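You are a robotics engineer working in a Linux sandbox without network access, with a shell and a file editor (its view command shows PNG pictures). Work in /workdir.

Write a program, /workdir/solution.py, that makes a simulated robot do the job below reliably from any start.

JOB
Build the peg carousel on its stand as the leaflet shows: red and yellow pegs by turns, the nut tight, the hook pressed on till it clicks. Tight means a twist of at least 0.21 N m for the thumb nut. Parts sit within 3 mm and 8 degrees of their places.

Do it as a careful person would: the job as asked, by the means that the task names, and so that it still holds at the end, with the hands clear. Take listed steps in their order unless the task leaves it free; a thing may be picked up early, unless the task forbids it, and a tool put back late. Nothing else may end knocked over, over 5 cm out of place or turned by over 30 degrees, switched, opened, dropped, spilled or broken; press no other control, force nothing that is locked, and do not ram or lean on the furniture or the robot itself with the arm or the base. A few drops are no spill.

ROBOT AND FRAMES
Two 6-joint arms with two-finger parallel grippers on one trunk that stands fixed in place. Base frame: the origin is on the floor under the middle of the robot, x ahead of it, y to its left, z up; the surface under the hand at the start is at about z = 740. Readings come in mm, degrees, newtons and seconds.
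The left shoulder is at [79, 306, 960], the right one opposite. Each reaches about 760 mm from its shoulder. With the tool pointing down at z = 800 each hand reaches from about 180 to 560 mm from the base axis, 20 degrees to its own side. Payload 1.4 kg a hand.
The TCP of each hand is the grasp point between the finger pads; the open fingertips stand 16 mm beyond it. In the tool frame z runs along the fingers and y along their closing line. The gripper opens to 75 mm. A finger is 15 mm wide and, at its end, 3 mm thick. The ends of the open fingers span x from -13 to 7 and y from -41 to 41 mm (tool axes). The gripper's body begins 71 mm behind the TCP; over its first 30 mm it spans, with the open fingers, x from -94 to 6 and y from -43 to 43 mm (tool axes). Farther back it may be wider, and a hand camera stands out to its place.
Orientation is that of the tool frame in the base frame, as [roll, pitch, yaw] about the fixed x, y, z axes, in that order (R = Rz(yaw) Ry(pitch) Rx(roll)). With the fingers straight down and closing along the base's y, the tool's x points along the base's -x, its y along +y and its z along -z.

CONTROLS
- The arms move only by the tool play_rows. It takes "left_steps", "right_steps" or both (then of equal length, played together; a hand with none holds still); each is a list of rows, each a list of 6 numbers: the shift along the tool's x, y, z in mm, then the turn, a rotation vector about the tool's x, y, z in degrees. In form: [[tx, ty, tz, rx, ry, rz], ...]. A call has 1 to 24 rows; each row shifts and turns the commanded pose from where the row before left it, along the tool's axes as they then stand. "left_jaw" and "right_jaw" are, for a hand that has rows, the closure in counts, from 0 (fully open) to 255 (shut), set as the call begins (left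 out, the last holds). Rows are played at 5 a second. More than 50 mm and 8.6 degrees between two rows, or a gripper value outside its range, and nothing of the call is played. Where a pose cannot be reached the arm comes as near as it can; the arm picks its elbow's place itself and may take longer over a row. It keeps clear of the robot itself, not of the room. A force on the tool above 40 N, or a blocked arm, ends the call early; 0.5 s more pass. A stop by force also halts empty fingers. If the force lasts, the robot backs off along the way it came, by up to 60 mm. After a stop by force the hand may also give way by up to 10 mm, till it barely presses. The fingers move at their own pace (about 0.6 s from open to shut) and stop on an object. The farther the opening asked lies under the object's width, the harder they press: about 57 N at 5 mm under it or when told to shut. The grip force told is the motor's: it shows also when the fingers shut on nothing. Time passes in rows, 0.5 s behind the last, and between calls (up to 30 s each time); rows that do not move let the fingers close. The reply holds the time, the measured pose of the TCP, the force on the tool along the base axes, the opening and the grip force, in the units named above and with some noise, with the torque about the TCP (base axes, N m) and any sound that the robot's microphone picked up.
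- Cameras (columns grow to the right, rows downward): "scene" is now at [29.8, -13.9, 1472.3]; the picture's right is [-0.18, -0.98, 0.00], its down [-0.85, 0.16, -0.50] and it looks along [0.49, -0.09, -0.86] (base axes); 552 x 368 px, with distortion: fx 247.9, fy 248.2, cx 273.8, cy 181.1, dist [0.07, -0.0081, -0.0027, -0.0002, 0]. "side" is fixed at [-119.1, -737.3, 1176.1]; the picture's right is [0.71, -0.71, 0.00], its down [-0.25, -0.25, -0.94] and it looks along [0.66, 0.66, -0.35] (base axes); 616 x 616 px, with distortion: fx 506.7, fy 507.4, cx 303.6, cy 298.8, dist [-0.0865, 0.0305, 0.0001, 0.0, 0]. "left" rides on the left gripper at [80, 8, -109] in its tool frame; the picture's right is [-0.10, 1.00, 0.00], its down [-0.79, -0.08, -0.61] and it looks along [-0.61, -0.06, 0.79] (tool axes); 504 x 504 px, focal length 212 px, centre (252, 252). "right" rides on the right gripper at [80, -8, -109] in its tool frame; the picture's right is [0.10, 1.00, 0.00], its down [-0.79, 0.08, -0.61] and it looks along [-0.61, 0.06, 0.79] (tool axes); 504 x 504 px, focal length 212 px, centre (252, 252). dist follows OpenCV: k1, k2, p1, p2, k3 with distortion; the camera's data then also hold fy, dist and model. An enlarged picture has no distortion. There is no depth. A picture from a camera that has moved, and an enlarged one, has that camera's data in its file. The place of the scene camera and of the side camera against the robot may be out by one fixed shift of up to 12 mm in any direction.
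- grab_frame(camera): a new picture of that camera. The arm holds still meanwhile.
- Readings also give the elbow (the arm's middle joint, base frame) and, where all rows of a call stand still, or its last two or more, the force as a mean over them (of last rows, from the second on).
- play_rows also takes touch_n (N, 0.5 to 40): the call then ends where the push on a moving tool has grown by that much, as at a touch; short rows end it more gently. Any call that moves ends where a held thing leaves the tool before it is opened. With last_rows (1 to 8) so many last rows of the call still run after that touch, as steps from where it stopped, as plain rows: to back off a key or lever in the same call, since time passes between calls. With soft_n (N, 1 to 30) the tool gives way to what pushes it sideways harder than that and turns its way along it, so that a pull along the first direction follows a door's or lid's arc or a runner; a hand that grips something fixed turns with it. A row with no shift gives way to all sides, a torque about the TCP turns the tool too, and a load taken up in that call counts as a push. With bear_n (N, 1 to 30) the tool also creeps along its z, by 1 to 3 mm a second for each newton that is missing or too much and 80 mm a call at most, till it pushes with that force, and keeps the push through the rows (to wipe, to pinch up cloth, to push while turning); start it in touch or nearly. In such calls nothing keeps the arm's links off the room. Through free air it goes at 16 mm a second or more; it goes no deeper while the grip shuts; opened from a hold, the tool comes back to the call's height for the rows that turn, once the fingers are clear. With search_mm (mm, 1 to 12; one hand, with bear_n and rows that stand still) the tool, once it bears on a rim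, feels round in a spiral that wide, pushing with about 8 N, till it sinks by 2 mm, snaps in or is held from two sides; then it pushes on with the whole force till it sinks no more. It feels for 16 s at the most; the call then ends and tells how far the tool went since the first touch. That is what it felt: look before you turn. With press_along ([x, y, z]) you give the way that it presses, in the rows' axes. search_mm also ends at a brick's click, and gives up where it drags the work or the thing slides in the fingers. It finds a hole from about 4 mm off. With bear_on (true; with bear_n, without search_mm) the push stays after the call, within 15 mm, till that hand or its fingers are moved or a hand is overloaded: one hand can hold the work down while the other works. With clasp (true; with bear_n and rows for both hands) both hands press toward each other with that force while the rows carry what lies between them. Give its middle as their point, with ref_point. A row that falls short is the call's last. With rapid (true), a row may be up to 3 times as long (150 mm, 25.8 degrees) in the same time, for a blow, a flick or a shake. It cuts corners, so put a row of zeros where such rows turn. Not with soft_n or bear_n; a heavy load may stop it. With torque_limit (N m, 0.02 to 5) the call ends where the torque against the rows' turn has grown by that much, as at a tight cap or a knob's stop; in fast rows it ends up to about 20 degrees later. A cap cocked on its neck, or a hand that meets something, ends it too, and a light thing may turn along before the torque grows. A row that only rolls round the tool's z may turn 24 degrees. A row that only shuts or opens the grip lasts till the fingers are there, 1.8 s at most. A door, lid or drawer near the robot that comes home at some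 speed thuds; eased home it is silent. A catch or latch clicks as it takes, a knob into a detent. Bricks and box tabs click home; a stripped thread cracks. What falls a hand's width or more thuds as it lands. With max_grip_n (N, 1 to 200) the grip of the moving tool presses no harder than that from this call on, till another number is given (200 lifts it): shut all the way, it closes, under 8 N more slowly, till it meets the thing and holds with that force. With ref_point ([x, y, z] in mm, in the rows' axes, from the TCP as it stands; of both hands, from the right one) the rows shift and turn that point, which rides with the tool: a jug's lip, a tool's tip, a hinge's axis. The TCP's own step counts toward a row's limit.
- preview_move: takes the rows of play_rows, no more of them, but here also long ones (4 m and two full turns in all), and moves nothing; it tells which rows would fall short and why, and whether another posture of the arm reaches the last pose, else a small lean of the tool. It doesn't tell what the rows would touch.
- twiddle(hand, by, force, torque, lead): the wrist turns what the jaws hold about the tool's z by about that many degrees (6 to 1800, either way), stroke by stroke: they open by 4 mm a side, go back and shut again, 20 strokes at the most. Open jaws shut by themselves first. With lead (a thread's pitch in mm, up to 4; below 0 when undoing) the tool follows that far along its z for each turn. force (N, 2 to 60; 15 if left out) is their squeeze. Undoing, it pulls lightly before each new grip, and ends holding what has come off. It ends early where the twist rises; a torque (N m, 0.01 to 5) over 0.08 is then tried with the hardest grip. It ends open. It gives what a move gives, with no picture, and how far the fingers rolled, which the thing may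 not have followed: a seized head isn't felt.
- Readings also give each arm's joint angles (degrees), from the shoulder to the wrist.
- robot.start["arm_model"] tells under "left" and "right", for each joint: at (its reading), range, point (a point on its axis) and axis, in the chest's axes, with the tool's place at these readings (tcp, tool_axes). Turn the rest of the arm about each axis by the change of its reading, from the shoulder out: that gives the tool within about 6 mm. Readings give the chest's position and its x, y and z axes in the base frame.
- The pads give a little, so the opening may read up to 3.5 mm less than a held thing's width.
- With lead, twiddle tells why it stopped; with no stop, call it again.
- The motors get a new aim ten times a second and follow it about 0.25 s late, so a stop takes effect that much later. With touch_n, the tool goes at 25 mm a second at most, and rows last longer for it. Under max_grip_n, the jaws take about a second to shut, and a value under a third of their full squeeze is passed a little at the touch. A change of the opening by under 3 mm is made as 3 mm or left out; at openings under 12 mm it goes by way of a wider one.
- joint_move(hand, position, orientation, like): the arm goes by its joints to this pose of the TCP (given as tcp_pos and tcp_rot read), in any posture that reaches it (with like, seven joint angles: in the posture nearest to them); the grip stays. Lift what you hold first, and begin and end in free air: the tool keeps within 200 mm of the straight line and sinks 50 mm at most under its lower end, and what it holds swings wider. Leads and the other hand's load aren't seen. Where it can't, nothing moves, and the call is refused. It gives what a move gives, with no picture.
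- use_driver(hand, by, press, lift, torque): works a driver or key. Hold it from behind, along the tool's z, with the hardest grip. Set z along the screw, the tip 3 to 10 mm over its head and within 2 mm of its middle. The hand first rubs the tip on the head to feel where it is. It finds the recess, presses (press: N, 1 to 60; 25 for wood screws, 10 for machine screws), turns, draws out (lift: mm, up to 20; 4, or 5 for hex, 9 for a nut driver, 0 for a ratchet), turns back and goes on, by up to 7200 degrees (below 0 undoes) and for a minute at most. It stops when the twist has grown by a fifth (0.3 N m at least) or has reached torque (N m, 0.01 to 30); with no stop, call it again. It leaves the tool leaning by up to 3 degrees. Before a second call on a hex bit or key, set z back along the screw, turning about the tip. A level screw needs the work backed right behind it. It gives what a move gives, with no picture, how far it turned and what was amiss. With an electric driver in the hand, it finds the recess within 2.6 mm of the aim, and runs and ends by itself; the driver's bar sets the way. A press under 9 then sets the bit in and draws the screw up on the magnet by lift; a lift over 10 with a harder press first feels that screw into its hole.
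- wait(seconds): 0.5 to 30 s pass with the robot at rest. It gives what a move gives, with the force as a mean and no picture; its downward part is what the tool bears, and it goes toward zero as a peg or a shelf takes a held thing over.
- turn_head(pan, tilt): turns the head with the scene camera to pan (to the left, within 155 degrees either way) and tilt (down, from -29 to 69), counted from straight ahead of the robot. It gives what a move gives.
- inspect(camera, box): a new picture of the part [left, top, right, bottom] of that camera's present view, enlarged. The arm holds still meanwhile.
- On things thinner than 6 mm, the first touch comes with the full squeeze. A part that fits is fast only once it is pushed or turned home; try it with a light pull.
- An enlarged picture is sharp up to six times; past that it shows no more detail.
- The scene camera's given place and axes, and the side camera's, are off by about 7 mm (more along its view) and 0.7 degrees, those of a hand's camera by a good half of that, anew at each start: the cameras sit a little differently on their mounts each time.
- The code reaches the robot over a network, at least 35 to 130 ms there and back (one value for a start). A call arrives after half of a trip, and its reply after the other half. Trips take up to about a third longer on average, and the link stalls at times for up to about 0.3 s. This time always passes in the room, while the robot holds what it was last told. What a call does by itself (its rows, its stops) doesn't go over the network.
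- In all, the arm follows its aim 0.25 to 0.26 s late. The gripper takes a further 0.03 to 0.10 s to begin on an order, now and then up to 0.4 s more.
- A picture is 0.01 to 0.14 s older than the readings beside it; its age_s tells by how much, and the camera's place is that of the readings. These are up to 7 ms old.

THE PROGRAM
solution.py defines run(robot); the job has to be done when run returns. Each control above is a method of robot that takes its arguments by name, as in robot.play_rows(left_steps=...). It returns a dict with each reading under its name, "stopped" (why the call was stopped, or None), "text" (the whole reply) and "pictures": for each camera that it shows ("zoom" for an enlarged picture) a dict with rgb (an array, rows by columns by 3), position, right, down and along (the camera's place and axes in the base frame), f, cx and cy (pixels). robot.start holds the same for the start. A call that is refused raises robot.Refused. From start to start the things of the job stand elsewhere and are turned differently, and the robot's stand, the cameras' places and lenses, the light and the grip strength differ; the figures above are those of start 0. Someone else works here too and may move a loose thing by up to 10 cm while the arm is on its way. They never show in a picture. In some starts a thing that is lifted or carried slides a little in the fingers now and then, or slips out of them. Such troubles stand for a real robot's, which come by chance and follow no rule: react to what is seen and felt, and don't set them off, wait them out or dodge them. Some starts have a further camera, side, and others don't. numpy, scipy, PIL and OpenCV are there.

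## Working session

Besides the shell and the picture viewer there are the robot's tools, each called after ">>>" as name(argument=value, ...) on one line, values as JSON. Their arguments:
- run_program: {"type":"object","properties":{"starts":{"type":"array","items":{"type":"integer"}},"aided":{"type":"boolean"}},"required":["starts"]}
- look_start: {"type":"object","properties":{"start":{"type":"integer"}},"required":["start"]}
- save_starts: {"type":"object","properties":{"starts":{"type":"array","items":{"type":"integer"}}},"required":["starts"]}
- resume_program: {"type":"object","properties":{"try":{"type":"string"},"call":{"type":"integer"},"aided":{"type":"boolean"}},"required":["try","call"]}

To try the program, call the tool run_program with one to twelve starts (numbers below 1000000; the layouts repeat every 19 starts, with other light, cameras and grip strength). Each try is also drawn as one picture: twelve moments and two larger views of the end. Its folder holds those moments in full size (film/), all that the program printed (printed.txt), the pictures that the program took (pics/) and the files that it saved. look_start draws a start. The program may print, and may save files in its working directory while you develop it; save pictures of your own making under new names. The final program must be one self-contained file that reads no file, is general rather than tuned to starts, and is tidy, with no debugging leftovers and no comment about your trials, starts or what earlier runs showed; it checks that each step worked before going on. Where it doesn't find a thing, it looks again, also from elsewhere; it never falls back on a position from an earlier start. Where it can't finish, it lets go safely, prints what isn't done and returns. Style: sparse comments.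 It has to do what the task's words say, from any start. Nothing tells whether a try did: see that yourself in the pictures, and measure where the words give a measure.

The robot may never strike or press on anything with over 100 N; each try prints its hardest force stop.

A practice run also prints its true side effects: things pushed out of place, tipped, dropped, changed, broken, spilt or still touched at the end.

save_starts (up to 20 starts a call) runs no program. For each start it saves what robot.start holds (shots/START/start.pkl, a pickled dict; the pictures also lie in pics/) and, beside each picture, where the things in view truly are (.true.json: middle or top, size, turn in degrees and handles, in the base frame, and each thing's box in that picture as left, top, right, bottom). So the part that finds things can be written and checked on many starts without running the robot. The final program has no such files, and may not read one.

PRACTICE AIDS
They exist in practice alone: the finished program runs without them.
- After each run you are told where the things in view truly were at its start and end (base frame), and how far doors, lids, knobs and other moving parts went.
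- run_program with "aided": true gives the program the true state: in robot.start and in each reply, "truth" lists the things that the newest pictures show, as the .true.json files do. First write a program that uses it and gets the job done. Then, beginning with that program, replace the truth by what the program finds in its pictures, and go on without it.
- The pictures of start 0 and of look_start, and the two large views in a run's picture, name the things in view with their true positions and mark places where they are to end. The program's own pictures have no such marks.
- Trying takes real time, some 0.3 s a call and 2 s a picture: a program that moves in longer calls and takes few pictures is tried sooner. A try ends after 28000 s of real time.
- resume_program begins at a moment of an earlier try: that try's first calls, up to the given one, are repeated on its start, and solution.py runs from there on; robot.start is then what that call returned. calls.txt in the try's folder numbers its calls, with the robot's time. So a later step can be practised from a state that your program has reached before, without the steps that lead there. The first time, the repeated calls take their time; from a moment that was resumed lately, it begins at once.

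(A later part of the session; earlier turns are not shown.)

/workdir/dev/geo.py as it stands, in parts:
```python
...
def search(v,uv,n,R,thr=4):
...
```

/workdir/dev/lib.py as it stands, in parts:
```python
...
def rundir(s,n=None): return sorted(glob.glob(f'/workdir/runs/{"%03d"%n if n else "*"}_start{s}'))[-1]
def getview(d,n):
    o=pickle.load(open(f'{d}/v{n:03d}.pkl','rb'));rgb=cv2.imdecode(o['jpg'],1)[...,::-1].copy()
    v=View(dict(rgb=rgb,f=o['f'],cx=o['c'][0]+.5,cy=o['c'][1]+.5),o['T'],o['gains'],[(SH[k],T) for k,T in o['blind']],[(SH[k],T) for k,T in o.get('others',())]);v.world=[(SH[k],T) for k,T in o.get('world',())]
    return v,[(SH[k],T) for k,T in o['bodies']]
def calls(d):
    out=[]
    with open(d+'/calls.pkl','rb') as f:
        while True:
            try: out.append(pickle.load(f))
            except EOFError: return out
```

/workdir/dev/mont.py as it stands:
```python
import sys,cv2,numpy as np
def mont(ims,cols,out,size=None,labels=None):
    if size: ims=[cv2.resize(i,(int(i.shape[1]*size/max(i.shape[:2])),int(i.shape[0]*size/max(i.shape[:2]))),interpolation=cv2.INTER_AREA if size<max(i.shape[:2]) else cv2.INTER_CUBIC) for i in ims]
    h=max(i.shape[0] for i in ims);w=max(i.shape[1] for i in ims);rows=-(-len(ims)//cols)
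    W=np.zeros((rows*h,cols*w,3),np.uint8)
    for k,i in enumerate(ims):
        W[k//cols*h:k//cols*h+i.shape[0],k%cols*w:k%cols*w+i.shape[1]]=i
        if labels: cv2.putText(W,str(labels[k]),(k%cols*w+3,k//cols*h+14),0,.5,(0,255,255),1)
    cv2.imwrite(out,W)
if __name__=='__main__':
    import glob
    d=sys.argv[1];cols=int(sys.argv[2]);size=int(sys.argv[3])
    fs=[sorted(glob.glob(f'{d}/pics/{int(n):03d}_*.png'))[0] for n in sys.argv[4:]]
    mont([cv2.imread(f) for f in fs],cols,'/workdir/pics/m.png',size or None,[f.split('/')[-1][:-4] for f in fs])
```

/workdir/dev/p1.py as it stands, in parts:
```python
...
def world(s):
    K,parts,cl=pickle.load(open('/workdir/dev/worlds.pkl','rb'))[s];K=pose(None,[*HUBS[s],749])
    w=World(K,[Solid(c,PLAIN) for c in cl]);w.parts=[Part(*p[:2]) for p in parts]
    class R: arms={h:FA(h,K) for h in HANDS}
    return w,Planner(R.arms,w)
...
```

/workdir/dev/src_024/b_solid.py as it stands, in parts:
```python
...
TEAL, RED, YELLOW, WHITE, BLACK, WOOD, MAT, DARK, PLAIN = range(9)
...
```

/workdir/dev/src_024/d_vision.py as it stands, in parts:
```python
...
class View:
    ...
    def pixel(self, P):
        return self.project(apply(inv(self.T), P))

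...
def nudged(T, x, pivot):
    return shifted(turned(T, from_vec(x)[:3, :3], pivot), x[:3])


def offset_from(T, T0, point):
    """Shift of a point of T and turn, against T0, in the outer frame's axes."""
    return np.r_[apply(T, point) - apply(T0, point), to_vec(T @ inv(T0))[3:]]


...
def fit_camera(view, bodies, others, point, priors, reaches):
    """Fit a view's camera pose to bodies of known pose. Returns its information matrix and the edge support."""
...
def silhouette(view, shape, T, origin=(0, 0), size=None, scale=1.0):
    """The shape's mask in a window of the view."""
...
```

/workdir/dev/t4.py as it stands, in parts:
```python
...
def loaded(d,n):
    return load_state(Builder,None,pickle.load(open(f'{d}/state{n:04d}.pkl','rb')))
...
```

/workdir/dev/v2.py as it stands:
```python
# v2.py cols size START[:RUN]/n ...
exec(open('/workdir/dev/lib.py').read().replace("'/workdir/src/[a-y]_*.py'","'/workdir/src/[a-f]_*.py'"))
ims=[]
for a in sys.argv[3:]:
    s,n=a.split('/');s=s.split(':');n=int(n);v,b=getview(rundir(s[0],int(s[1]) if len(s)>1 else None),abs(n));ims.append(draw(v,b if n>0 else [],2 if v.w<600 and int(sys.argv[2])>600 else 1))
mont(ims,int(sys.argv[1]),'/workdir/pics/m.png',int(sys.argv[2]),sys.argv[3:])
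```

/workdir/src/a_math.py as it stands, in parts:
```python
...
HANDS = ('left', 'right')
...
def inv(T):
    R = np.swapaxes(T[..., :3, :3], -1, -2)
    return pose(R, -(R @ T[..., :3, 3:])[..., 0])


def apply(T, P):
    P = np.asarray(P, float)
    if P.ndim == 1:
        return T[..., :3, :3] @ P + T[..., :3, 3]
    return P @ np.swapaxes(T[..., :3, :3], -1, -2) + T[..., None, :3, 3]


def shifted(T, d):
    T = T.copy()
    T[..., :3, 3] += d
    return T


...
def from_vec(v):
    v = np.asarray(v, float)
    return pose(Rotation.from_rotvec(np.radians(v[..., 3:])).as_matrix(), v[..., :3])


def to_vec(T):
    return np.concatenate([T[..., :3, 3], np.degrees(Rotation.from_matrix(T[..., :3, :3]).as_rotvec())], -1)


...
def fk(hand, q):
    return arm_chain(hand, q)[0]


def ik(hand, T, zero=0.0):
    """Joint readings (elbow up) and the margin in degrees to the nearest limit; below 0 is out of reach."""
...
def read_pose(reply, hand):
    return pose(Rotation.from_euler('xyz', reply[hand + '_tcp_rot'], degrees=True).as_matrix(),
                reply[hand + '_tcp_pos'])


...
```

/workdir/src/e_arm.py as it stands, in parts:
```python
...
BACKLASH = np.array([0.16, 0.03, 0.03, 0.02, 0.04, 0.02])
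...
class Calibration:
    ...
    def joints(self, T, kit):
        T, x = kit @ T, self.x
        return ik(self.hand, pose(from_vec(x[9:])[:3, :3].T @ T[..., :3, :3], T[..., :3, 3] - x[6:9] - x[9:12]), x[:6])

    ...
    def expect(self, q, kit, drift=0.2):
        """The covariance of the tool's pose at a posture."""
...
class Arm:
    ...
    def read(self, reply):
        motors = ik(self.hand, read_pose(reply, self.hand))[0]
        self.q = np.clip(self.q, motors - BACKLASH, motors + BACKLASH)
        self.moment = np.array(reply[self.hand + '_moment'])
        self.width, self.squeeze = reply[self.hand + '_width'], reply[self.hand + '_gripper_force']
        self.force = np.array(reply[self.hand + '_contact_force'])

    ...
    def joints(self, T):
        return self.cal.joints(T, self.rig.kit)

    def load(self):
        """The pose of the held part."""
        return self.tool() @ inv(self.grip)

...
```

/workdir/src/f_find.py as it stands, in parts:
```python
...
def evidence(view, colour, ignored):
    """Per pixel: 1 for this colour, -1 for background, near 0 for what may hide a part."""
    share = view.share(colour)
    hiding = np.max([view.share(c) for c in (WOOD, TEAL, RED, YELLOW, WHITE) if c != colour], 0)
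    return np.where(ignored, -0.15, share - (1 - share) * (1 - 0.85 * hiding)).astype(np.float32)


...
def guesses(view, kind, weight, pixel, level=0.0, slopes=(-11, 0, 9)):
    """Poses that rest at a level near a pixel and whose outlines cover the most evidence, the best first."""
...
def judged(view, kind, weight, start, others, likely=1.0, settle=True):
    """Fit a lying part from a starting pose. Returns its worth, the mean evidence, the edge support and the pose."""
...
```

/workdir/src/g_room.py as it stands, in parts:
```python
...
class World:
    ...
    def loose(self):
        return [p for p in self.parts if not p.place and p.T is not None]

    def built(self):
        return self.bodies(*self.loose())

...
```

```bash
cd /workdir; awk '$1>=395 && $1<=530' runs/026_start0/out.txt | grep -vE "travel|anchor| look |STATE|shows|survey|hub" | cut -c1-170 | head -40; awk '$1>=30 && $1<=66' runs/026_start17/out.txt | grep -vE "travel|anchor| look |STATE|shows|survey|hub" | cut -c1-170 | head
```

```text
395 660s down [ 0.2   0.84  0.91  0.32  0.14 -0.14] [6.7 2.2 0.3] 
399 663s sits ('arm', 90) 0.76 [-0.25  0.35 -0.23 -0.16  2.03  0.15]  [v118] [v119]
399 663s plan arm [143. 294.  10.]  left fit 2.8 cpu 0.1 
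405 678s examine arm mean 0.96 sup 0.81 0 [-1.85  1.45  0.98 -1.33  0.69 -0.41]  [v121]
414 688s at 11.0 [ 3.29 -0.23  8.8  -0.33 -1.65  0.22] [1.6 0.8 0.6] 
415 690s TROUBLE the fingers do not get round a arm 
426 698s plan arm [138. 295.  11.]  left fit 3.4 cpu 0.1 
431 714s examine arm mean 0.94 sup 0.84 0 [ 1.18  0.2  -0.5  -1.06  0.14  0.17]  [v124]
435 720s relax left 
441 724s at 3.8 [-3.63  0.69 -3.02  0.22  1.07 -0.04] [ 9.  -1.4 -2.8] 
442 726s TROUBLE the fingers do not get round a arm 
455 737s plan arm [ 84. 145.   7.]  left take 5.5 cpu 0.1 
455 737s plan arm [139. 295.  10.]  left fit 4.8 cpu 0.4 
459 752s examine arm mean 0.92 sup 0.78 0 [ 0.41 -0.03  0.09 -1.03  0.23  0.09]  [v127]
465 759s at 0.6 [ 0.66  0.39  0.07 -0.05  0.06  0.  ] [ 4.3 -0.5 -2. ] 
466 759s refit arm [  0.51   0.   119.  ] [0.29 0.19 1.31 0.12 0.28 0.07]  [v128]
467 761s grip width 11.2 of 12.0 [-0.24  0.41 -2.2  -0.14 -0.12 -0.04] 
469 763s held arm ['0.59'] [ 0.18  0.05  0.78 -0.57 -0.64  0.16] 0.59 1.0  [v129]
469 763s plan arm held  left fit 1.1 cpu 0.0 
470 767s relax left 
472 768s watch right 2.0 1.7 [ 0.58  0.69 -0.43] 280.0 [ 0.82 -0.56 -0.14] 
477 774s held arm ['0.70'] [-1.96  0.44  2.42  0.35 -1.47 -0.39] 0.75 1.0 0.65 1.0  [v132] [v133]
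478 778s relax left 
480 780s relax left 
482 781s relax left 
484 782s relax left 
486 784s relax left 
488 786s relax left 
490 787s relax left 
492 789s relax left 
494 790s relax left 
496 792s relax left 
498 793s relax left 
502 797s held arm ['0.63'] [  0.69  -0.13  -5.02   0.6  -12.8   -0.71] 0.78 1.0 0.48 1.0  [v134] [v135]
502 797s enter ('arm', 150) left 32.8 q2 93 [ 0.76 -0.65] [-21.52  20.24 -16.59] [-18.18  15.22 -13.89] [-17.31  14.83   2.82  -3.24  -5.86  -0.57] [-7.   4.4  8.7] 
503 801s down [-19.08  11.82  -0.28   2.72   3.32  -0.31] [-7.7  5.   6.1] 
507 804s sits ('arm', 150) 0.41 [0. 0. 0. 0. 0. 0.]  [v136] [v137]
507 804s plan arm [ 84. 145.   7.]  left take 5.5 cpu 0.1 
513 818s examine arm mean 0.59 sup 0.79 0 [ 0.2  -0.24 -0.01  0.9   0.44 -0.36]  [v139]
516 823s at 0.9 [-1.12 -0.44 -0.16  0.16  0.45 -0.14] [-2.2  2.   0.5] 
38 73s plan yellow [-146. -355.   37.] aside right stop 2.6 cpu 0.9 
43 81s examine yellow mean 0.92 sup 0.53 0 [ 0.29 -1.33 -0.62 -1.75 -3.01  0.48]  [v011]
46 87s at 0.6 [-0.11 -0.81 -0.25 -0.37  0.21 -0.46] [-0.4  1.2  1.7] 
47 87s refit yellow [  0.49   0.   158.  ] [ 0.17 -0.53  0.08 -0.3   0.8  -0.11]  [v012]
48 88s grip width 16.5 of 17.0 [-1.08 -0.87 -0.3  -0.16 -0.52 -0.25] 
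50 91s held yellow ['0.88'] [ 5.62 -0.14 -5.1   0.13 -2.39 -0.5 ] 0.88 1.0  [v013]
50 91s plan yellow held aside left take inf cpu 0.6 
50 91s TROUBLE no way on with a yellow 
50 91s plan yellow held aside left take inf cpu 0.6 
52 94s watch left 3.6 2.1 [ 0.38 -0.82 -0.43] 280.0 [ 0.34  0.27 -0.9 ] 
```

```bash
cd /workdir; export OMP_NUM_THREADS=1; cat dev/c.py; python3 dev/c.py 0:26 469 486 | cut -c1-200; python3 dev/c.py 0:26 404 415 | cut -c1-200;python3 dev/c.py 0:26 432 442 | cut -c1-200
```

```text
# c.py START[:RUN] first last : joint aims and readings per call
exec(open('/workdir/dev/lib.py').read().replace("'/workdir/src/[a-y]_*.py'","'/workdir/src/[a-b]_*.py'").replace("SH=dict","#"))
a=sys.argv[1].split(':');C=calls(rundir(a[0],int(a[1]) if len(a)>1 else None));prev=None
for c in C:
    if 'left_tcp_pos' not in c['r']: continue
    for h in HANDS:
        if h+'_steps' in c['k'] and int(sys.argv[2])<=c['n']<=int(sys.argv[3]):
            q=ik(h,read_pose(c['r'],h))[0];aim=ik(h,c['aim'][h])[0];p=prev or c
            print(c['n'],h[0],len(c['k'][h+'_steps']),'daim',aim-ik(h,p['aim'][h])[0],'dq',q-ik(h,read_pose(p['r'],h))[0],'lag',aim-q,'F',c['r'][h+'_contact_force'],c['r'][h+'_width'],q.round() if c['n']==int(sys.argv[2]) else '')
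    prev=c
470 l 16 daim [-32.3  -33.19  61.85 -35.71 -10.08  -6.36] dq [-32.45 -37.48  66.98 -33.16 -10.15  -6.05] lag [ 0.11  2.   -3.12 -3.23  0.04 -0.34] F [-10.8, 10.3, 3.5] 11.2 
473 r 24 daim [ 92.58  40.39   3.68 -57.05 -58.74  23.01] dq [ 91.25  39.17   3.51 -56.68 -56.34  23.67] lag [ 1.61  1.5   0.38 -0.99 -1.87 -0.  ] F [-0.7, -0.5, 1.5] 20.2 
474 r 2 daim [0. 0. 0. 0. 0. 0.] dq [ 1.7   1.05 -0.01 -0.8  -1.25  0.24] lag [-0.09  0.45  0.39 -0.18 -0.62 -0.25] F [-0.4, -0.4, 0.9] 20.2 
478 l 8 daim [-0.44  2.79 -2.67 -3.    0.72 -0.66] dq [-0.17  0.61 -2.09  2.69  0.14 -0.12] lag [-0.33  2.27 -1.46 -6.87  0.59 -0.64] F [-15.9, 12.9, 7.2] 11.2 
480 l 1 daim [-0.35  1.66 -2.16 -2.98  0.44 -0.51] dq [-0.16  0.28 -0.91  0.73  0.11 -0.13] lag [-0.13  1.52 -1.5  -4.04  0.66 -0.45] F [-5.3, 3.7, 4.0] 11.2 
482 l 1 daim [-0.32  1.59 -1.98 -2.92  0.6  -0.51] dq [-0.06  0.27 -0.62  0.24  0.29 -0.12] lag [-0.19  1.41 -1.5  -3.54  0.48 -0.43] F [-11.1, 9.4, 3.0] 11.2 
484 l 1 daim [-0.31  1.51 -1.87 -3.01  0.53 -0.49] dq [-0.12  0.22 -0.53  0.4   0.23 -0.1 ] lag [-0.11  1.4  -1.4  -3.7   0.52 -0.39] F [-9.5, 8.6, 3.7] 11.2 
486 l 1 daim [ 0.01  1.48 -1.73 -3.04  0.48 -0.44] dq [ 0.15  0.14 -0.18 -0.07  0.4  -0.11] lag [-0.08  1.35 -1.56 -3.22  0.37 -0.37] F [-9.4, 8.7, 2.8] 11.2 
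406 l 1 daim [-0.33 -0.99  0.75  0.62 -0.56 -0.45] dq [-0.05 -0.2   0.24 -0.73  0.16  0.02] lag [-0.21  0.12 -0.31  0.82 -0.19 -0.11] F [0.9, -0.8, -1.3] 32.2 
407 l 3 daim [  1.12   7.55 -10.24   3.2    2.74  -0.55] dq [ 0.67  6.57 -9.24  3.06  1.87 -0.25] lag [ 0.24  1.1  -1.3   0.96  0.67 -0.41] F [-13.4, 2.7, 2.2] 32.2 
408 l 7 daim [  0.03  11.49 -18.12   6.7    0.14   0.17] dq [  0.01  11.58 -18.77   7.79  -0.02   0.03] lag [ 0.26  1.01 -0.66 -0.14  0.83 -0.27] F [-6.6, 1.3, 1.4] 32.2 
409 l 1 daim [-0.17  0.24 -0.36 -0.73  0.07  0.1 ] dq [-0.08  0.43 -0.84 -0.58  0.22 -0.17] lag [ 0.17  0.83 -0.18 -0.28  0.68  0.  ] F [5.9, -0.9, -2.1] 32.2 
410 l 1 daim [ 0.04 -1.64  0.64  0.93 -0.28  0.01] dq [ 0.01 -1.22  3.09 -0.87 -0.03  0.04] lag [ 0.19  0.41 -2.63  1.52  0.42 -0.03] F [-7.8, 0.3, 0.4] 32.2 
411 l 1 daim [ 0.03  0.48  1.59 -2.37 -0.18  0.  ] dq [ 0.02 -0.58  1.78 -2.   -0.06 -0.01] lag [ 0.2   1.47 -2.82  1.15  0.3  -0.02] F [-3.2, 0.9, 0.5] 32.2 
412 l 1 daim [ 0.04 -2.2  -0.38 -1.56 -0.1   0.01] dq [-0.    0.99 -2.88  0.39  0.02 -0.2 ] lag [ 0.25 -1.71 -0.33 -0.79  0.18  0.19] F [-4.4, 0.7, -0.7] 32.2 
413 l 1 daim [ 0.04 -0.24  1.12  2.09 -0.07  0.26] dq [ 0.04 -1.45  1.78  0.56 -0.    0.06] lag [ 0.25 -0.51 -1.    0.73  0.11  0.39] F [2.1, -1.0, -1.8] 32.2 
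414 l 1 daim [ 0.03  1.94 -0.15 -1.37 -0.54  0.16] dq [ 0.05 -0.15  0.11 -0.98 -0.17  0.08] lag [ 0.24  1.57 -1.26  0.34 -0.25  0.47] F [1.6, 0.8, 0.6] 32.2 
415 l 7 daim [  0.11 -19.96  27.89  -9.27   0.99  -0.2 ] dq [  0.17 -17.02  26.96  -8.52   0.53   0.02] lag [ 0.18 -1.36 -0.33 -0.41  0.21  0.25] F [7.7, -1.3, -2.4] 32.2 
432 l 1 daim [ 0.08 -1.23  0.66  0.73  0.24  0.01] dq [ 0.1  -0.12  0.25 -0.12  0.14 -0.08] lag [ 0.04  0.11 -0.24  0.17 -0.06  0.01] F [0.4, 0.5, -0.3] 32.2 [-10.  60.  63.  18.  -0.   3.]
433 l 4 daim [  1.07   8.76 -11.34   3.23   1.26  -1.19] dq [  0.77   8.09 -11.17   3.44   0.67  -0.86] lag [ 0.34  0.78 -0.41 -0.05  0.52 -0.31] F [-13.6, 2.7, 1.1] 32.2 
434 l 6 daim [  0.08  11.06 -17.45   6.24  -0.22   0.13] dq [  0.28  12.04 -19.34   8.     0.16   0.01] lag [ 0.14 -0.2   1.48 -1.81  0.14 -0.18] F [-0.7, 0.3, -0.3] 32.2 
435 l 1 daim [-0.79 -0.72 -2.1  -0.47 -0.07  0.08] dq [-0.35  1.89 -3.14  0.85 -0.15  0.03] lag [-0.3  -2.81  2.52 -3.12  0.22 -0.13] F [-7.4, 1.8, 0.8] 32.2 
437 l 1 daim [-0.47 -1.54  0.41  0.9  -0.    0.01] dq [-0.07 -1.44  4.05 -0.9   0.09 -0.  ] lag [-0.34  0.62 -2.82  2.05 -0.09 -0.03] F [-3.8, 0.9, -1.1] 32.2 
438 l 1 daim [-0.15 -0.23 -0.15 -2.75  0.02  0.01] dq [-0.19  0.14 -1.35 -1.09  0.03  0.09] lag [-0.3   0.25 -1.63  0.39 -0.09 -0.1 ] F [-2.5, 1.0, -0.2] 32.2 
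439 l 1 daim [ 0.18  0.42  2.73  0.85 -0.35  0.03] dq [ 0.06 -0.62  2.66  0.47 -0.05 -0.1 ] lag [-0.18  1.29 -1.55  0.77 -0.39  0.03] F [-2.9, -0.2, 0.3] 32.2 
440 l 1 daim [ 0.11 -0.53 -0.3  -1.64 -0.08 -0.  ] dq [ 0.01  0.77 -2.3  -0.39 -0.16  0.02] lag [-0.08 -0.01  0.45 -0.48 -0.31 -0.  ] F [10.2, -1.5, -0.7] 32.2 
441 l 1 daim [ 0.07 -0.75  0.43  1.59  0.13  0.  ] dq [-0.08 -1.    2.65  0.25 -0.03 -0.  ] lag [ 0.07  0.23 -1.78  0.86 -0.15  0.  ] F [9.0, -1.4, -2.8] 32.2 
442 l 7 daim [  0.59 -18.88  28.77  -9.99   0.8    0.38] dq [  0.33 -17.43  27.71 -10.08   0.05  -0.04] lag [ 0.33 -1.21 -0.73  0.95  0.6   0.42] F [5.4, -0.7, -3.3] 32.2 
```

```bash
cd /workdir; export OMP_NUM_THREADS=1; python3 dev/v2.py 3 420 0:26/127 0:26/129 0:26/130 0:26/131 0:26/132 0:26/134 >/dev/null; python3 dev/c.py 0:26 470 470 | cut -c130-220;  awk '$1>=469 && $1<=477' runs/026_start0/out.txt | cut -c1-170; awk '$1>=516 && $1<=530' runs/026_start0/out.txt | cut -c1-270
```

```text
3.23  0.04 -0.34] F [-10.8, 10.3, 3.5] 11.2 [-41.  41.  96.   1. -10.  -4.]
469 763s held arm ['0.59'] [ 0.18  0.05  0.78 -0.57 -0.64  0.16] 0.59 1.0  [v129]
469 763s plan arm held  left fit 1.1 cpu 0.0 
469 763s travel left 15 -1.5 [-41.  42.  93.  -2.  -9.  -4.] 
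470 767s relax left 
472 768s look left sup 0.73 0.73 n 748 tries 0 doubt 4 [ 0.01  1.14  0.07  0.   -0.07 -0.13]  [v130]
472 768s watch right 2.0 1.7 [ 0.58  0.69 -0.43] 280.0 [ 0.82 -0.56 -0.14] 
472 768s travel right 25 -72.0 [ -3.  30. 109.  23. -58.  23.] 
475 774s look right sup 0.79 0.79 n 525 tries 0 doubt 4 [ 0.02 -0.85 -0.17 -0.17 -0.14  0.  ]  [v131]
477 774s anchor 0.71 [-0.26  0.28 -0.    0.01 -0.   -0.03] ('0.84 1.0', array([-0.57,  1.04, -0.07])) ('0.58 1.0', array([ 0.25, -0.47, -0.13])) 
477 774s held arm ['0.70'] [-1.96  0.44  2.42  0.35 -1.47 -0.39] 0.75 1.0 0.65 1.0  [v132] [v133]
516 823s at 0.9 [-1.12 -0.44 -0.16  0.16  0.45 -0.14] [-2.2  2.   0.5] 
517 823s refit arm [  0.78   0.13 215.  ] [ 1.07 -0.44  0.59 -0.45  0.08 -0.07]  [v140]
518 824s grip width 14.0 of 16.2 [-2.18 -0.83  0.33  0.36  0.16 -0.22] 
520 826s held arm ['0.25', '0.22'] [  0.57   4.59   0.99  24.29   0.   -13.93] 0.25 1.0  [v141]
520 826s plan arm held  left take 3.5 cpu 0.0 
520 826s TROUBLE no way on with a arm 
520 826s STATE 520 real 1601 
520 826s plan arm held aside left take 3.5 cpu 0.0 
520 826s travel left 3 -1.5 [-20.  70.  45.  36.   8. -39.] 
522 829s look left sup 0.70 0.70 n 666 tries 0 doubt 4 [-1.99  0.84 -1.48 -0.04 -0.06 -0.1 ]  [v142]
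522 829s held arm ['0.47', '0.35'] [  0.45   4.19   0.66  24.09  -0.03 -14.03] 0.47 1.0  [v143]
523 833s relax left 
526 838s !! play_rows stopped in row 7 (left hand): the arm was blocked (hand on something outside); the commanded pose is now the measured one [] 
526 838s relax left 
527 839s TROUBLE the left hand stopped short: stopped in row 7 (left hand): the arm was blocked (hand on something outside); the commanded pose is now the measured one 
527 839s STATE 527 real 1651 
529 842s travel left 33 -1.5 [ 95. -10. 105.  80.   0.   0.] 
```

View /workdir/pics/m.png

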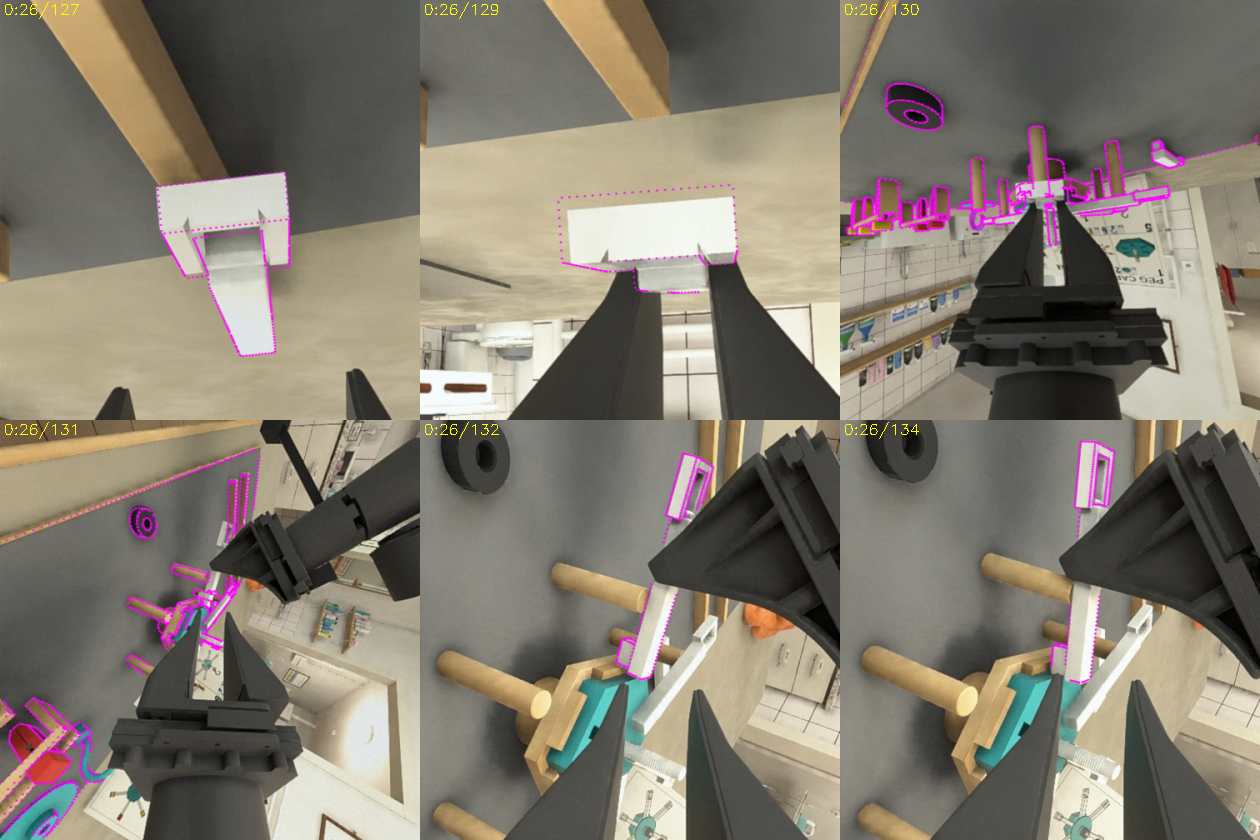

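```bash
cd /workdir; export OMP_NUM_THREADS=1; cat > /tmp/t.py <<'E'
exec(open('/workdir/dev/lib.py').read())
d=rundir(9,26)
cs=calls(d)
for c in cs:
    if c['n'] in (5,549,557,566,575) and 'truth' in c['r']:
        print(c['n'],[(t['centre'],t['yaw'],t['tilt']) for t in c['r']['truth'] if 'arm' in str(t.get('name')) and t['centre'][2]<800 and t['centre'][0]>600])
for n in (177,179,181):
    v,bodies=getview(d,n)
    sh,T=bodies[0]
    others=[b for b in v.world if not (b[0] is sh and np.abs(b[1]-T).max()<25)]
    colour=WHITE
    alike = [(shape, X) for shape, X in others if (shape.colour == colour).any()]
    ignored = sum(silhouette(v, *body) for body in alike + [(shape, v.T @ X) for shape, X in v.blind]) > 0
    shaded = v.shaded(colour); weight= evidence(v, colour, ignored)
    fits=[judged(shaded,'arm',weight,T,others)]+sorted([judged(shaded,'arm',weight,X,others) for X in guesses(v,'arm',weight,v.pixel(apply(T,sh.centre)))],key=lambda f:-f[0])[:3]
    print(n,['%.0f %.2f up %.1f %s'%(f[0],f[2],f[3][2,2],apply(f[3],sh.centre).round()) for f in fits])
E
python3 /tmp/t.py | cut -c1-400; python3 dev/v2.py 2 600 9:26/-181 9:26/181 >/dev/null
```

```text
5 [([671.0, 133.0, 755.0], 86.0, 6), ([709.0, 291.0, 752.0], -27.0, 11)]
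549 [([671.0, 133.0, 755.0], 86.0, 6)]
557 [([671.0, 133.0, 755.0], 86.0, 6)]
566 [([671.0, 133.0, 755.0], 86.0, 6)]
575 [([736.0, 128.0, 749.0], 81.0, 90)]
177 ['1766 0.59 up 1.0 [103. 139.  10.]', '1429 0.22 up 1.0 [205. 105.   6.]', '1368 0.25 up -0.0 [199. 106.   8.]', '1362 0.18 up 1.0 [204. 100.  -2.]']
179 ['1514 0.84 up 1.0 [109. 134.   7.]', '1611 0.77 up 1.0 [109. 129.   6.]', '674 0.43 up 0.0 [106. 124.   8.]', '643 0.42 up 1.0 [107. 143.  15.]']
181 ['2145 0.75 up 1.0 [106. 142.   7.]', '1092 0.09 up 1.0 [223. 108.  -2.]', '1073 0.12 up 0.0 [223. 116.   0.]', '1071 0.09 up 1.0 [217. 112.   7.]']
```

View /workdir/pics/m.png

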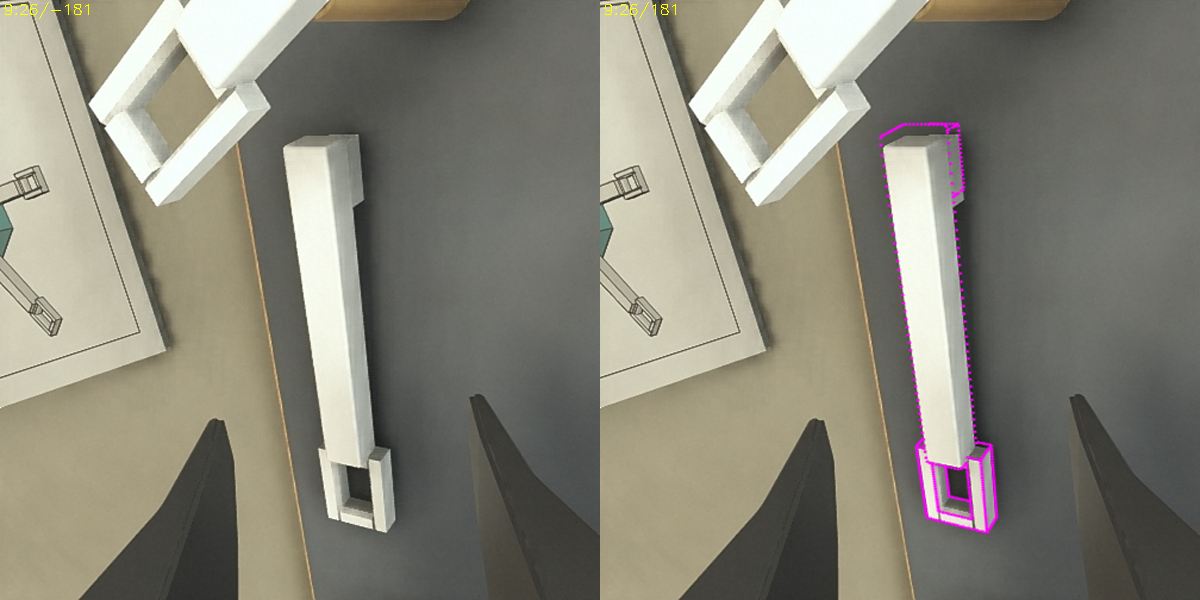

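```bash
cd /workdir; export OMP_NUM_THREADS=1; awk '$1>=543 && $1<=567' runs/026_start9/out.txt | grep -E "look|travel" | cut -c1-170; python3 dev/v2.py 3 420 9:26/176 9:26/178 9:26/180 >/dev/null; grep -h " look " runs/026_start*/out.txt | awk '{print $6}' | sort -n | awk '{a[NR]=$1} END{print NR, a[int(NR*0.02)],a[int(NR*0.1)],a[int(NR*0.25)],a[int(NR*0.5)]}'
```

```text
543 893s travel right 32 -22.8 [-95. -10. 105.  80.   0.   0.] 
546 904s travel left 23 -3.3 [ -8.  55.  71.  19.  20. -98.] 
548 909s look left sup 0.33 0.33 n 619 tries 4 doubt 4 [0. 0. 0. 0. 0. 0.]  [v176]
549 909s travel left 36 -2.9 [-9. 62. 52. 37. 37. 80.] 
552 921s look left sup 0.75 0.75 n 487 tries 1 doubt 4 [ 3.82 -0.18  2.27 -0.09 -0.14  0.44]  [v178]
553 921s travel left 37 -6.1 [ -12.   52.   71.   24.    4. -101.] 
556 933s look left sup 0.39 0.39 n 612 tries 4 doubt 4 [0. 0. 0. 0. 0. 0.]  [v180]
954 0.67 0.72 0.76 0.81
```

View /workdir/pics/m.png

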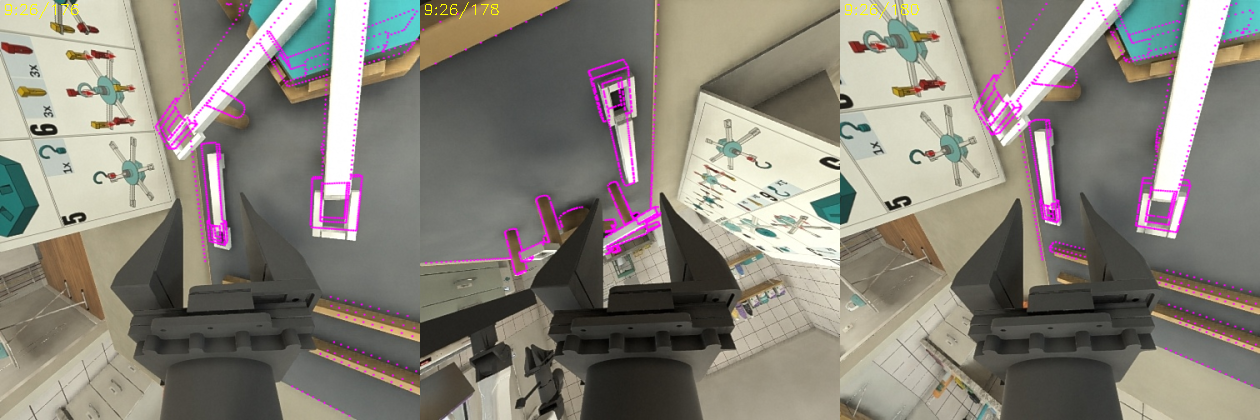

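```bash
cd /workdir; export OMP_NUM_THREADS=1; grep -H " look " runs/02[2-6]_start*/out.txt | awk '$6<0.6' | sed 's/runs.//; s/.out.txt//' | cut -c1-140 | tail -22; cat > /tmp/t.py <<'E'
exec(open('/workdir/dev/t4.py').read().split("if __name__")[0])
d=rundir(9,26)
w=loaded(d,543);arm=w.arms['left'];rng=np.random.default_rng(0)
for n in (176,180):
    v,_=getview(d,n);expected=v.T.copy();tcp=inv(arm.mount)[:3,3]
    tool=expected@inv(arm.mount);q=arm.joints(tool)[0]
    for drift,reaches in ((2,[16,10,6,4,2.5]),(4,[16,10,6,4,2.5]),(4,[28,18,12,6,4,2.5])):
        cov=copy.deepcopy(arm.cal).expect(q,w.rig.kit,drift);out=[];t=time.time()
        for k in range(10):
            v.T=nudged(expected,rng.multivariate_normal(np.zeros(6),cov)*(k>0),tool[:3,3])
            info,sup,cnt=fit_camera(v,w.world.built(),[p.body for p in w.world.loose()],tcp,[(expected,np.linalg.inv(cov))],reaches)
            out.append((round(sup,2),offset_from(v.T,expected,tcp)))
        print(n,drift,reaches[0],np.sqrt(np.diag(cov)),[float(o[0]) for o in out],max(out,key=lambda o:o[0])[1],'%.1f'%(time.time()-t))
E
python3 /tmp/t.py
```

```text
022_start9:798 1313s look left sup 0.42 n 387 tries 4 doubt 4 [0. 0. 0. 0. 0. 0.]  [v203]
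022_start9:804 1324s look left sup 0.40 n 384 tries 4 doubt 6 [0. 0. 0. 0. 0. 0.]  [v205]
022_start9:811 1335s look left sup 0.27 n 369 tries 4 doubt 7 [0. 0. 0. 0. 0. 0.]  [v207]
022_start9:818 1346s look left sup 0.27 n 394 tries 4 doubt 10 [0. 0. 0. 0. 0. 0.]  [v209]
022_start9:824 1356s look left sup 0.41 n 387 tries 13 doubt 13 [0. 0. 0. 0. 0. 0.]  [v211]
022_start9:831 1368s look left sup 0.41 n 397 tries 13 doubt 15 [0. 0. 0. 0. 0. 0.]  [v213]
022_start9:838 1380s look left sup 0.41 n 377 tries 13 doubt 16 [0. 0. 0. 0. 0. 0.]  [v215]
022_start9:844 1391s look left sup 0.28 n 347 tries 13 doubt 16 [0. 0. 0. 0. 0. 0.]  [v217]
022_start9:851 1403s look left sup 0.42 n 373 tries 13 doubt 18 [0. 0. 0. 0. 0. 0.]  [v219]
026_start17:475 801s look left sup 0.00 0.00 n 31 tries 4 doubt 4 [0. 0. 0. 0. 0. 0.]  [v138]
026_start17:482 825s look right sup 0.00 0.00 n 35 tries 4 doubt 4 [0. 0. 0. 0. 0. 0.]  [v140]
026_start17:489 849s look left sup 0.00 0.00 n 32 tries 4 doubt 8 [0. 0. 0. 0. 0. 0.]  [v142]
026_start17:495 872s look right sup 0.00 0.00 n 34 tries 4 doubt 8 [0. 0. 0. 0. 0. 0.]  [v144]
026_start17:502 896s look left sup 0.00 0.00 n 32 tries 4 doubt 11 [0. 0. 0. 0. 0. 0.]  [v146]
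026_start17:508 919s look right sup 0.00 0.00 n 31 tries 4 doubt 11 [0. 0. 0. 0. 0. 0.]  [v148]
026_start17:515 943s look left sup 0.00 0.00 n 30 tries 13 doubt 13 [0. 0. 0. 0. 0. 0.]  [v150]
026_start17:522 968s look right sup 0.00 0.00 n 39 tries 4 doubt 12 [0. 0. 0. 0. 0. 0.]  [v152]
026_start9:495 818s look left sup 0.02 0.02 n 106 tries 4 doubt 4 [0. 0. 0. 0. 0. 0.]  [v156]
026_start9:498 822s look left sup 0.02 0.02 n 105 tries 4 doubt 4 [0. 0. 0. 0. 0. 0.]  [v158]
026_start9:509 842s look left sup 0.58 0.58 n 205 tries 4 doubt 4 [-0.31 -0.26 -0.05  0.07 -0.1  -0.06]  [v162]
026_start9:548 909s look left sup 0.33 0.33 n 619 tries 4 doubt 4 [0. 0. 0. 0. 0. 0.]  [v176]
026_start9:556 933s look left sup 0.39 0.39 n 612 tries 4 doubt 4 [0. 0. 0. 0. 0. 0.]  [v180]
176 2 16 [2.27 2.28 2.27 0.68 0.68 0.68] [0.33, 0.3, 0.47, 0.32, 0.32, 0.34, 0.33, 0.3, 0.29, 0.47] [ 1.07 -3.84  4.   -0.47 -0.03  0.62] 1.5
176 4 16 [4.14 4.15 4.14 1.24 1.24 1.24] [0.55, 0.39, 0.38, 0.58, 0.58, 0.57, 0.53, 0.39, 0.78, 0.34] [ 1.63 -9.02  7.92 -0.48 -0.24 -0.08] 1.4
176 4 28 [4.14 4.15 4.14 1.24 1.24 1.24] [0.78, 0.78, 0.78, 0.78, 0.78, 0.78, 0.78, 0.78, 0.78, 0.78] [ 1.64 -9.03  7.92 -0.48 -0.24 -0.09] 1.7
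180 2 16 [2.27 2.27 2.27 0.68 0.68 0.68] [0.38, 0.39, 0.38, 0.38, 0.37, 0.38, 0.39, 0.39, 0.38, 0.38] [ 1.11 -4.35 -0.71  0.1   0.08 -0.04] 1.4
180 4 16 [4.14 4.14 4.14 1.24 1.24 1.24] [0.6, 0.64, 0.39, 0.82, 0.6, 0.27, 0.6, 0.6, 0.6, 0.81] [ 1.79 -8.99  5.97 -0.64  0.03 -0.01] 1.4
180 4 28 [4.14 4.14 4.14 1.24 1.24 1.24] [0.82, 0.82, 0.6, 0.82, 0.82, 0.82, 0.6, 0.6, 0.82, 0.6] [ 1.77 -8.99  5.98 -0.64  0.03  0.  ] 1.7
```

```bash
cd /workdir; export OMP_NUM_THREADS=1; cat > /tmp/t.py <<'E'
exec(open('/workdir/dev/t4.py').read().split("if __name__")[0])
from scipy.optimize import least_squares
import re
for s in (9,1,2,15,5,0,3):
    d=rundir(s,26);cs=calls(d)
    st=pickle.load(open(sorted(glob.glob(d+'/state*.pkl'))[0],'rb'));kit=st['kit']
    Q={};q={h:np.zeros(6) for h in HANDS}
    for c in cs:
        if 'left_tcp_pos' in c['r']:
            for h in HANDS:
                m=ik(h,read_pose(c['r'],h))[0];q[h]=np.clip(q[h],m-BACKLASH,m+BACKLASH)
        Q[c['n']]=dict(q)
    for h in HANDS:
        mount=st['arms'][h]['rest']['mount'];D=[]
        for l in open(d+'/out.txt'):
            a=l.split()
            if len(a)>6 and a[2]=='look' and a[3]==h and float(a[5])>0.65 and int(a[8])>250:
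                n=int(re.search(r'\[v(\d+)\]',l).group(1));o=pickle.load(open(f'{d}/v{n:03d}.pkl','rb'))
                D.append((Q[int(a[0])][h],kit@o['T']@inv(mount)))
        if s==9 and h=='left':
            for n,c,off in((176,548,[1.64,-9.03,7.92,-.48,-.24,-.09]),(180,556,[1.77,-8.99,5.98,-.64,.03,0])):
                o=pickle.load(open(f'{d}/v{n:03d}.pkl','rb'));T=o['T']@inv(mount);D.append((Q[c][h],kit@nudged(T,np.array(off),T[:3,3])))
        qq=np.array([x[0] for x in D]);TT=np.array([x[1] for x in D])
        def res(x):
            T=fk(h,qq+x[:6])
            if len(x)>9: T=T@from_vec(x[9:15])
            T=shifted(T,x[6:9])
            if len(x)>15: T=from_vec(np.r_[0,0,0,x[15:17],0])@T
            return np.c_[TT[:,:3,3]-T[:,:3,3],to_vec(TT@inv(T))[:,3:]*3]
        out=[]
        for k in (9,15,17):
            x=least_squares(lambda x:np.r_[res(x).ravel(),x*0.05],np.zeros(k)).x;r=res(x)
            out.append('%d: %.2f %.2f max %.1f'%(k,r[:,:3].std(),r[:,3:].std()/3,np.linalg.norm(r[:,:3],axis=1).max()))
            if k==15: tool=x[9:15]
        print(s,h,len(D),out,tool)
E
python3 /tmp/t.py
```

```text
9 left 29 ['9: 2.37 0.37 max 9.2', '15: 1.09 0.25 max 3.0', '17: 0.96 0.20 max 2.9'] [ 5.36  0.63  0.11 -0.31  0.39  0.51]
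9 right 17 ['9: 0.87 0.15 max 3.1', '15: 0.70 0.14 max 2.5', '17: 0.69 0.11 max 2.5'] [-0.28 -0.71 -2.    0.22 -0.04 -0.67]
1 left 32 ['9: 0.96 0.24 max 4.5', '15: 0.69 0.24 max 3.8', '17: 0.57 0.19 max 1.9'] [-0.46 -0.38 -2.48 -0.07 -0.02 -0.47]
1 right 55 ['9: 0.83 0.25 max 4.1', '15: 0.69 0.25 max 2.8', '17: 0.52 0.16 max 2.1'] [-0.76 -0.12 -1.65  0.02 -0.16 -0.7 ]
2 left 54 ['9: 0.63 0.17 max 3.8', '15: 0.53 0.17 max 3.2', '17: 0.53 0.17 max 3.1'] [-0.45 -0.82 -1.09  0.15 -0.03 -0.93]
2 right 38 ['9: 0.99 0.22 max 4.7', '15: 0.79 0.21 max 4.0', '17: 0.59 0.15 max 2.9'] [-0.26 -0.35 -2.16  0.03 -0.28 -0.8 ]
15 left 56 ['9: 1.15 0.19 max 3.5', '15: 0.94 0.18 max 3.4', '17: 0.87 0.16 max 3.2'] [-1.22  0.28 -1.55  0.12  0.01  1.08]
15 right 33 ['9: 0.94 0.28 max 3.0', '15: 0.86 0.21 max 3.3', '17: 0.72 0.20 max 3.3'] [-0.03 -0.15 -1.4  -0.22  0.24 -0.87]
5 left 43 ['9: 1.03 0.22 max 3.3', '15: 0.83 0.19 max 3.0', '17: 0.77 0.16 max 2.8'] [-0.92 -0.6  -0.64  0.   -0.22  0.15]
5 right 23 ['9: 1.09 0.23 max 4.1', '15: 0.91 0.20 max 4.0', '17: 0.83 0.17 max 4.5'] [-0.43 -0.12 -2.08  0.01 -0.27  0.1 ]
0 left 28 ['9: 1.01 0.22 max 4.7', '15: 0.84 0.16 max 4.7', '17: 0.83 0.16 max 4.6'] [-0.39 -0.58 -2.02  0.35  0.02 -1.15]
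0 right 73 ['9: 0.64 0.13 max 3.8', '15: 0.59 0.13 max 3.8', '17: 0.53 0.12 max 3.8'] [-0.38  0.02 -1.03  0.17 -0.06 -0.04]
3 left 57 ['9: 0.60 0.19 max 2.9', '15: 0.48 0.18 max 2.7', '17: 0.45 0.17 max 2.4'] [-0.41  0.35 -1.49 -0.06 -0.14  0.42]
3 right 34 ['9: 0.95 0.24 max 3.4', '15: 0.85 0.25 max 3.3', '17: 0.61 0.18 max 3.1'] [-0.06 -0.76 -1.81 -0.01 -0.05 -1.59]
```

```bash
cd /workdir; export OMP_NUM_THREADS=1; grep -H " mount " runs/026_start*/out.txt | sed 's/runs.026_//; s/.out.txt//' | cut -c1-110; python3 dev/v2.py 3 420 9:26/2 9:26/6 1:26/2 >/dev/null; sed -n 70,90p src/c_model.py
```

```text
start0:15 24s mount left [ 1.22 -1.48  9.26  0.03  0.   -0.24] 0.88  [v002]
start0:26 52s mount right [-1.53 -2.22  0.72  0.16 -0.07  0.12] 0.95  [v006]
start1:22 24s mount left [ 2.82 -5.42 -1.05  0.21  0.07 -0.22] 0.90  [v002]
start1:33 49s mount right [ 0.09 -2.15  8.8   0.1  -0.01  0.05] 0.96  [v006]
start11:19 26s mount left [0.09 0.38 0.05 0.   0.04 0.03] 0.92  [v002]
start11:30 50s mount right [ 1.22 -0.64 -0.39  0.11  0.07  0.13] 0.94  [v006]
start15:15 25s mount left [-0.72 -0.88  3.22  0.14 -0.05 -0.08] 0.92  [v002]
start15:25 49s mount right [ 0.11 -1.57  0.7   0.13  0.05  0.15] 0.90  [v006]
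start17:19 26s mount left [ 4.75 -3.08 -4.35  0.17  0.14 -0.19] 0.86  [v002]
start17:29 50s mount right [ 0.68 -4.07 -1.37  0.2   0.04  0.15] 0.95  [v006]
start2:13 23s mount left [-1.41  2.12 -6.11 -0.06 -0.09 -0.02] 0.90  [v002]
start2:24 48s mount right [ 4.33 -1.05 -4.13  0.03  0.18  0.04] 0.47  [v006]
start2:26 50s mount right [ 4.57 -4.01 -3.78  0.18  0.24  0.32] 0.91  [v007]
start3:15 23s mount left [ 2.24  1.14  3.47 -0.01  0.1   0.09] 0.93  [v002]
start3:26 47s mount right [-1.86 -2.14 -0.36  0.14 -0.04  0.18] 0.87  [v006]
start4:19 24s mount left [ 0.33 -0.    5.99  0.08  0.01 -0.1 ] 0.93  [v002]
start4:29 47s mount right [-2.19 -0.08  1.76 -0.   -0.04  0.27] 0.92  [v006]
start5:15 25s mount left [ 2.85 -2.1  11.27  0.05  0.08 -0.28] 0.90  [v002]
start5:25 49s mount right [-1.77  0.16  4.87  0.05 -0.05  0.15] 0.93  [v006]
start6:15 25s mount left [-0.14 -1.78  4.11  0.16 -0.02 -0.1 ] 0.92  [v002]
start6:26 50s mount right [ 0.33  3.02  7.49 -0.08 -0.   -0.1 ] 0.94  [v006]
start7:15 24s mount left [ 1.7   2.73  0.97 -0.02  0.09  0.09] 0.90  [v002]
start7:26 49s mount right [ 0.71  0.74  6.52  0.03  0.01 -0.23] 0.90  [v006]
start9:13 24s mount left [ 0.37 -2.16 -3.1   0.06  0.04  0.04] 0.55  [v002]
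start9:15 26s mount left [ 0.49 -1.66 -3.44  0.04  0.03  0.05] 0.52  [v003]
start9:26 51s mount right [-1.01 -2.91 -2.41  0.2  -0.08 -0.09] 0.94  [v007]
# ---------------------------------------------------------------- the gripper (tool frame)

def make_finger(side):
    """One finger with its pad at y = 0."""
    rows = [(TIP, 7, -5, 0, 2.8), (-11, 6.7, -28, 0.4, 7.8), (-41, 6.5, -64, 5, 20.5)]
    rings = [rectangle((a, b), (side * c, side * d), z) for z, a, b, c, d in rows]
    rings.append(block((6.5, -94), (side * 5, side * 25), (-49, -62)))
    return Shape([Solid(np.r_[a, b], DARK, drawn=n < 2) for n, (a, b) in enumerate(zip(rings, rings[1:]))], halo=1.5)


TIP = 15.6
FINGERS = {side: make_finger(side) for side in (-1, 1)}
PALM = Shape([Solid(block((-90, 7), (-43, 43), (-86, -59)), DARK),
              Solid(lathe([(32, -215), (32, -86)], 12, at=(-44, 0)), DARK)], halo=1.5)
CAMERA = Shape([Solid(block((-13, 13), (-21, 21), (-28, 0)) @ rot(EY, -37.6).T + [80, 0, -109], DARK),
                Solid(np.r_[block((-20, -10), (-14, 14), (-135, -105)), block((85, 95), (-14, 14), (-140, -118))], DARK)], halo=3)


def gripper_bodies(T, width):
    return [(PALM, T)] + [(FINGERS[s], T @ pose(None, [0, s * width / 2, 0])) for s in (-1, 1)]
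```

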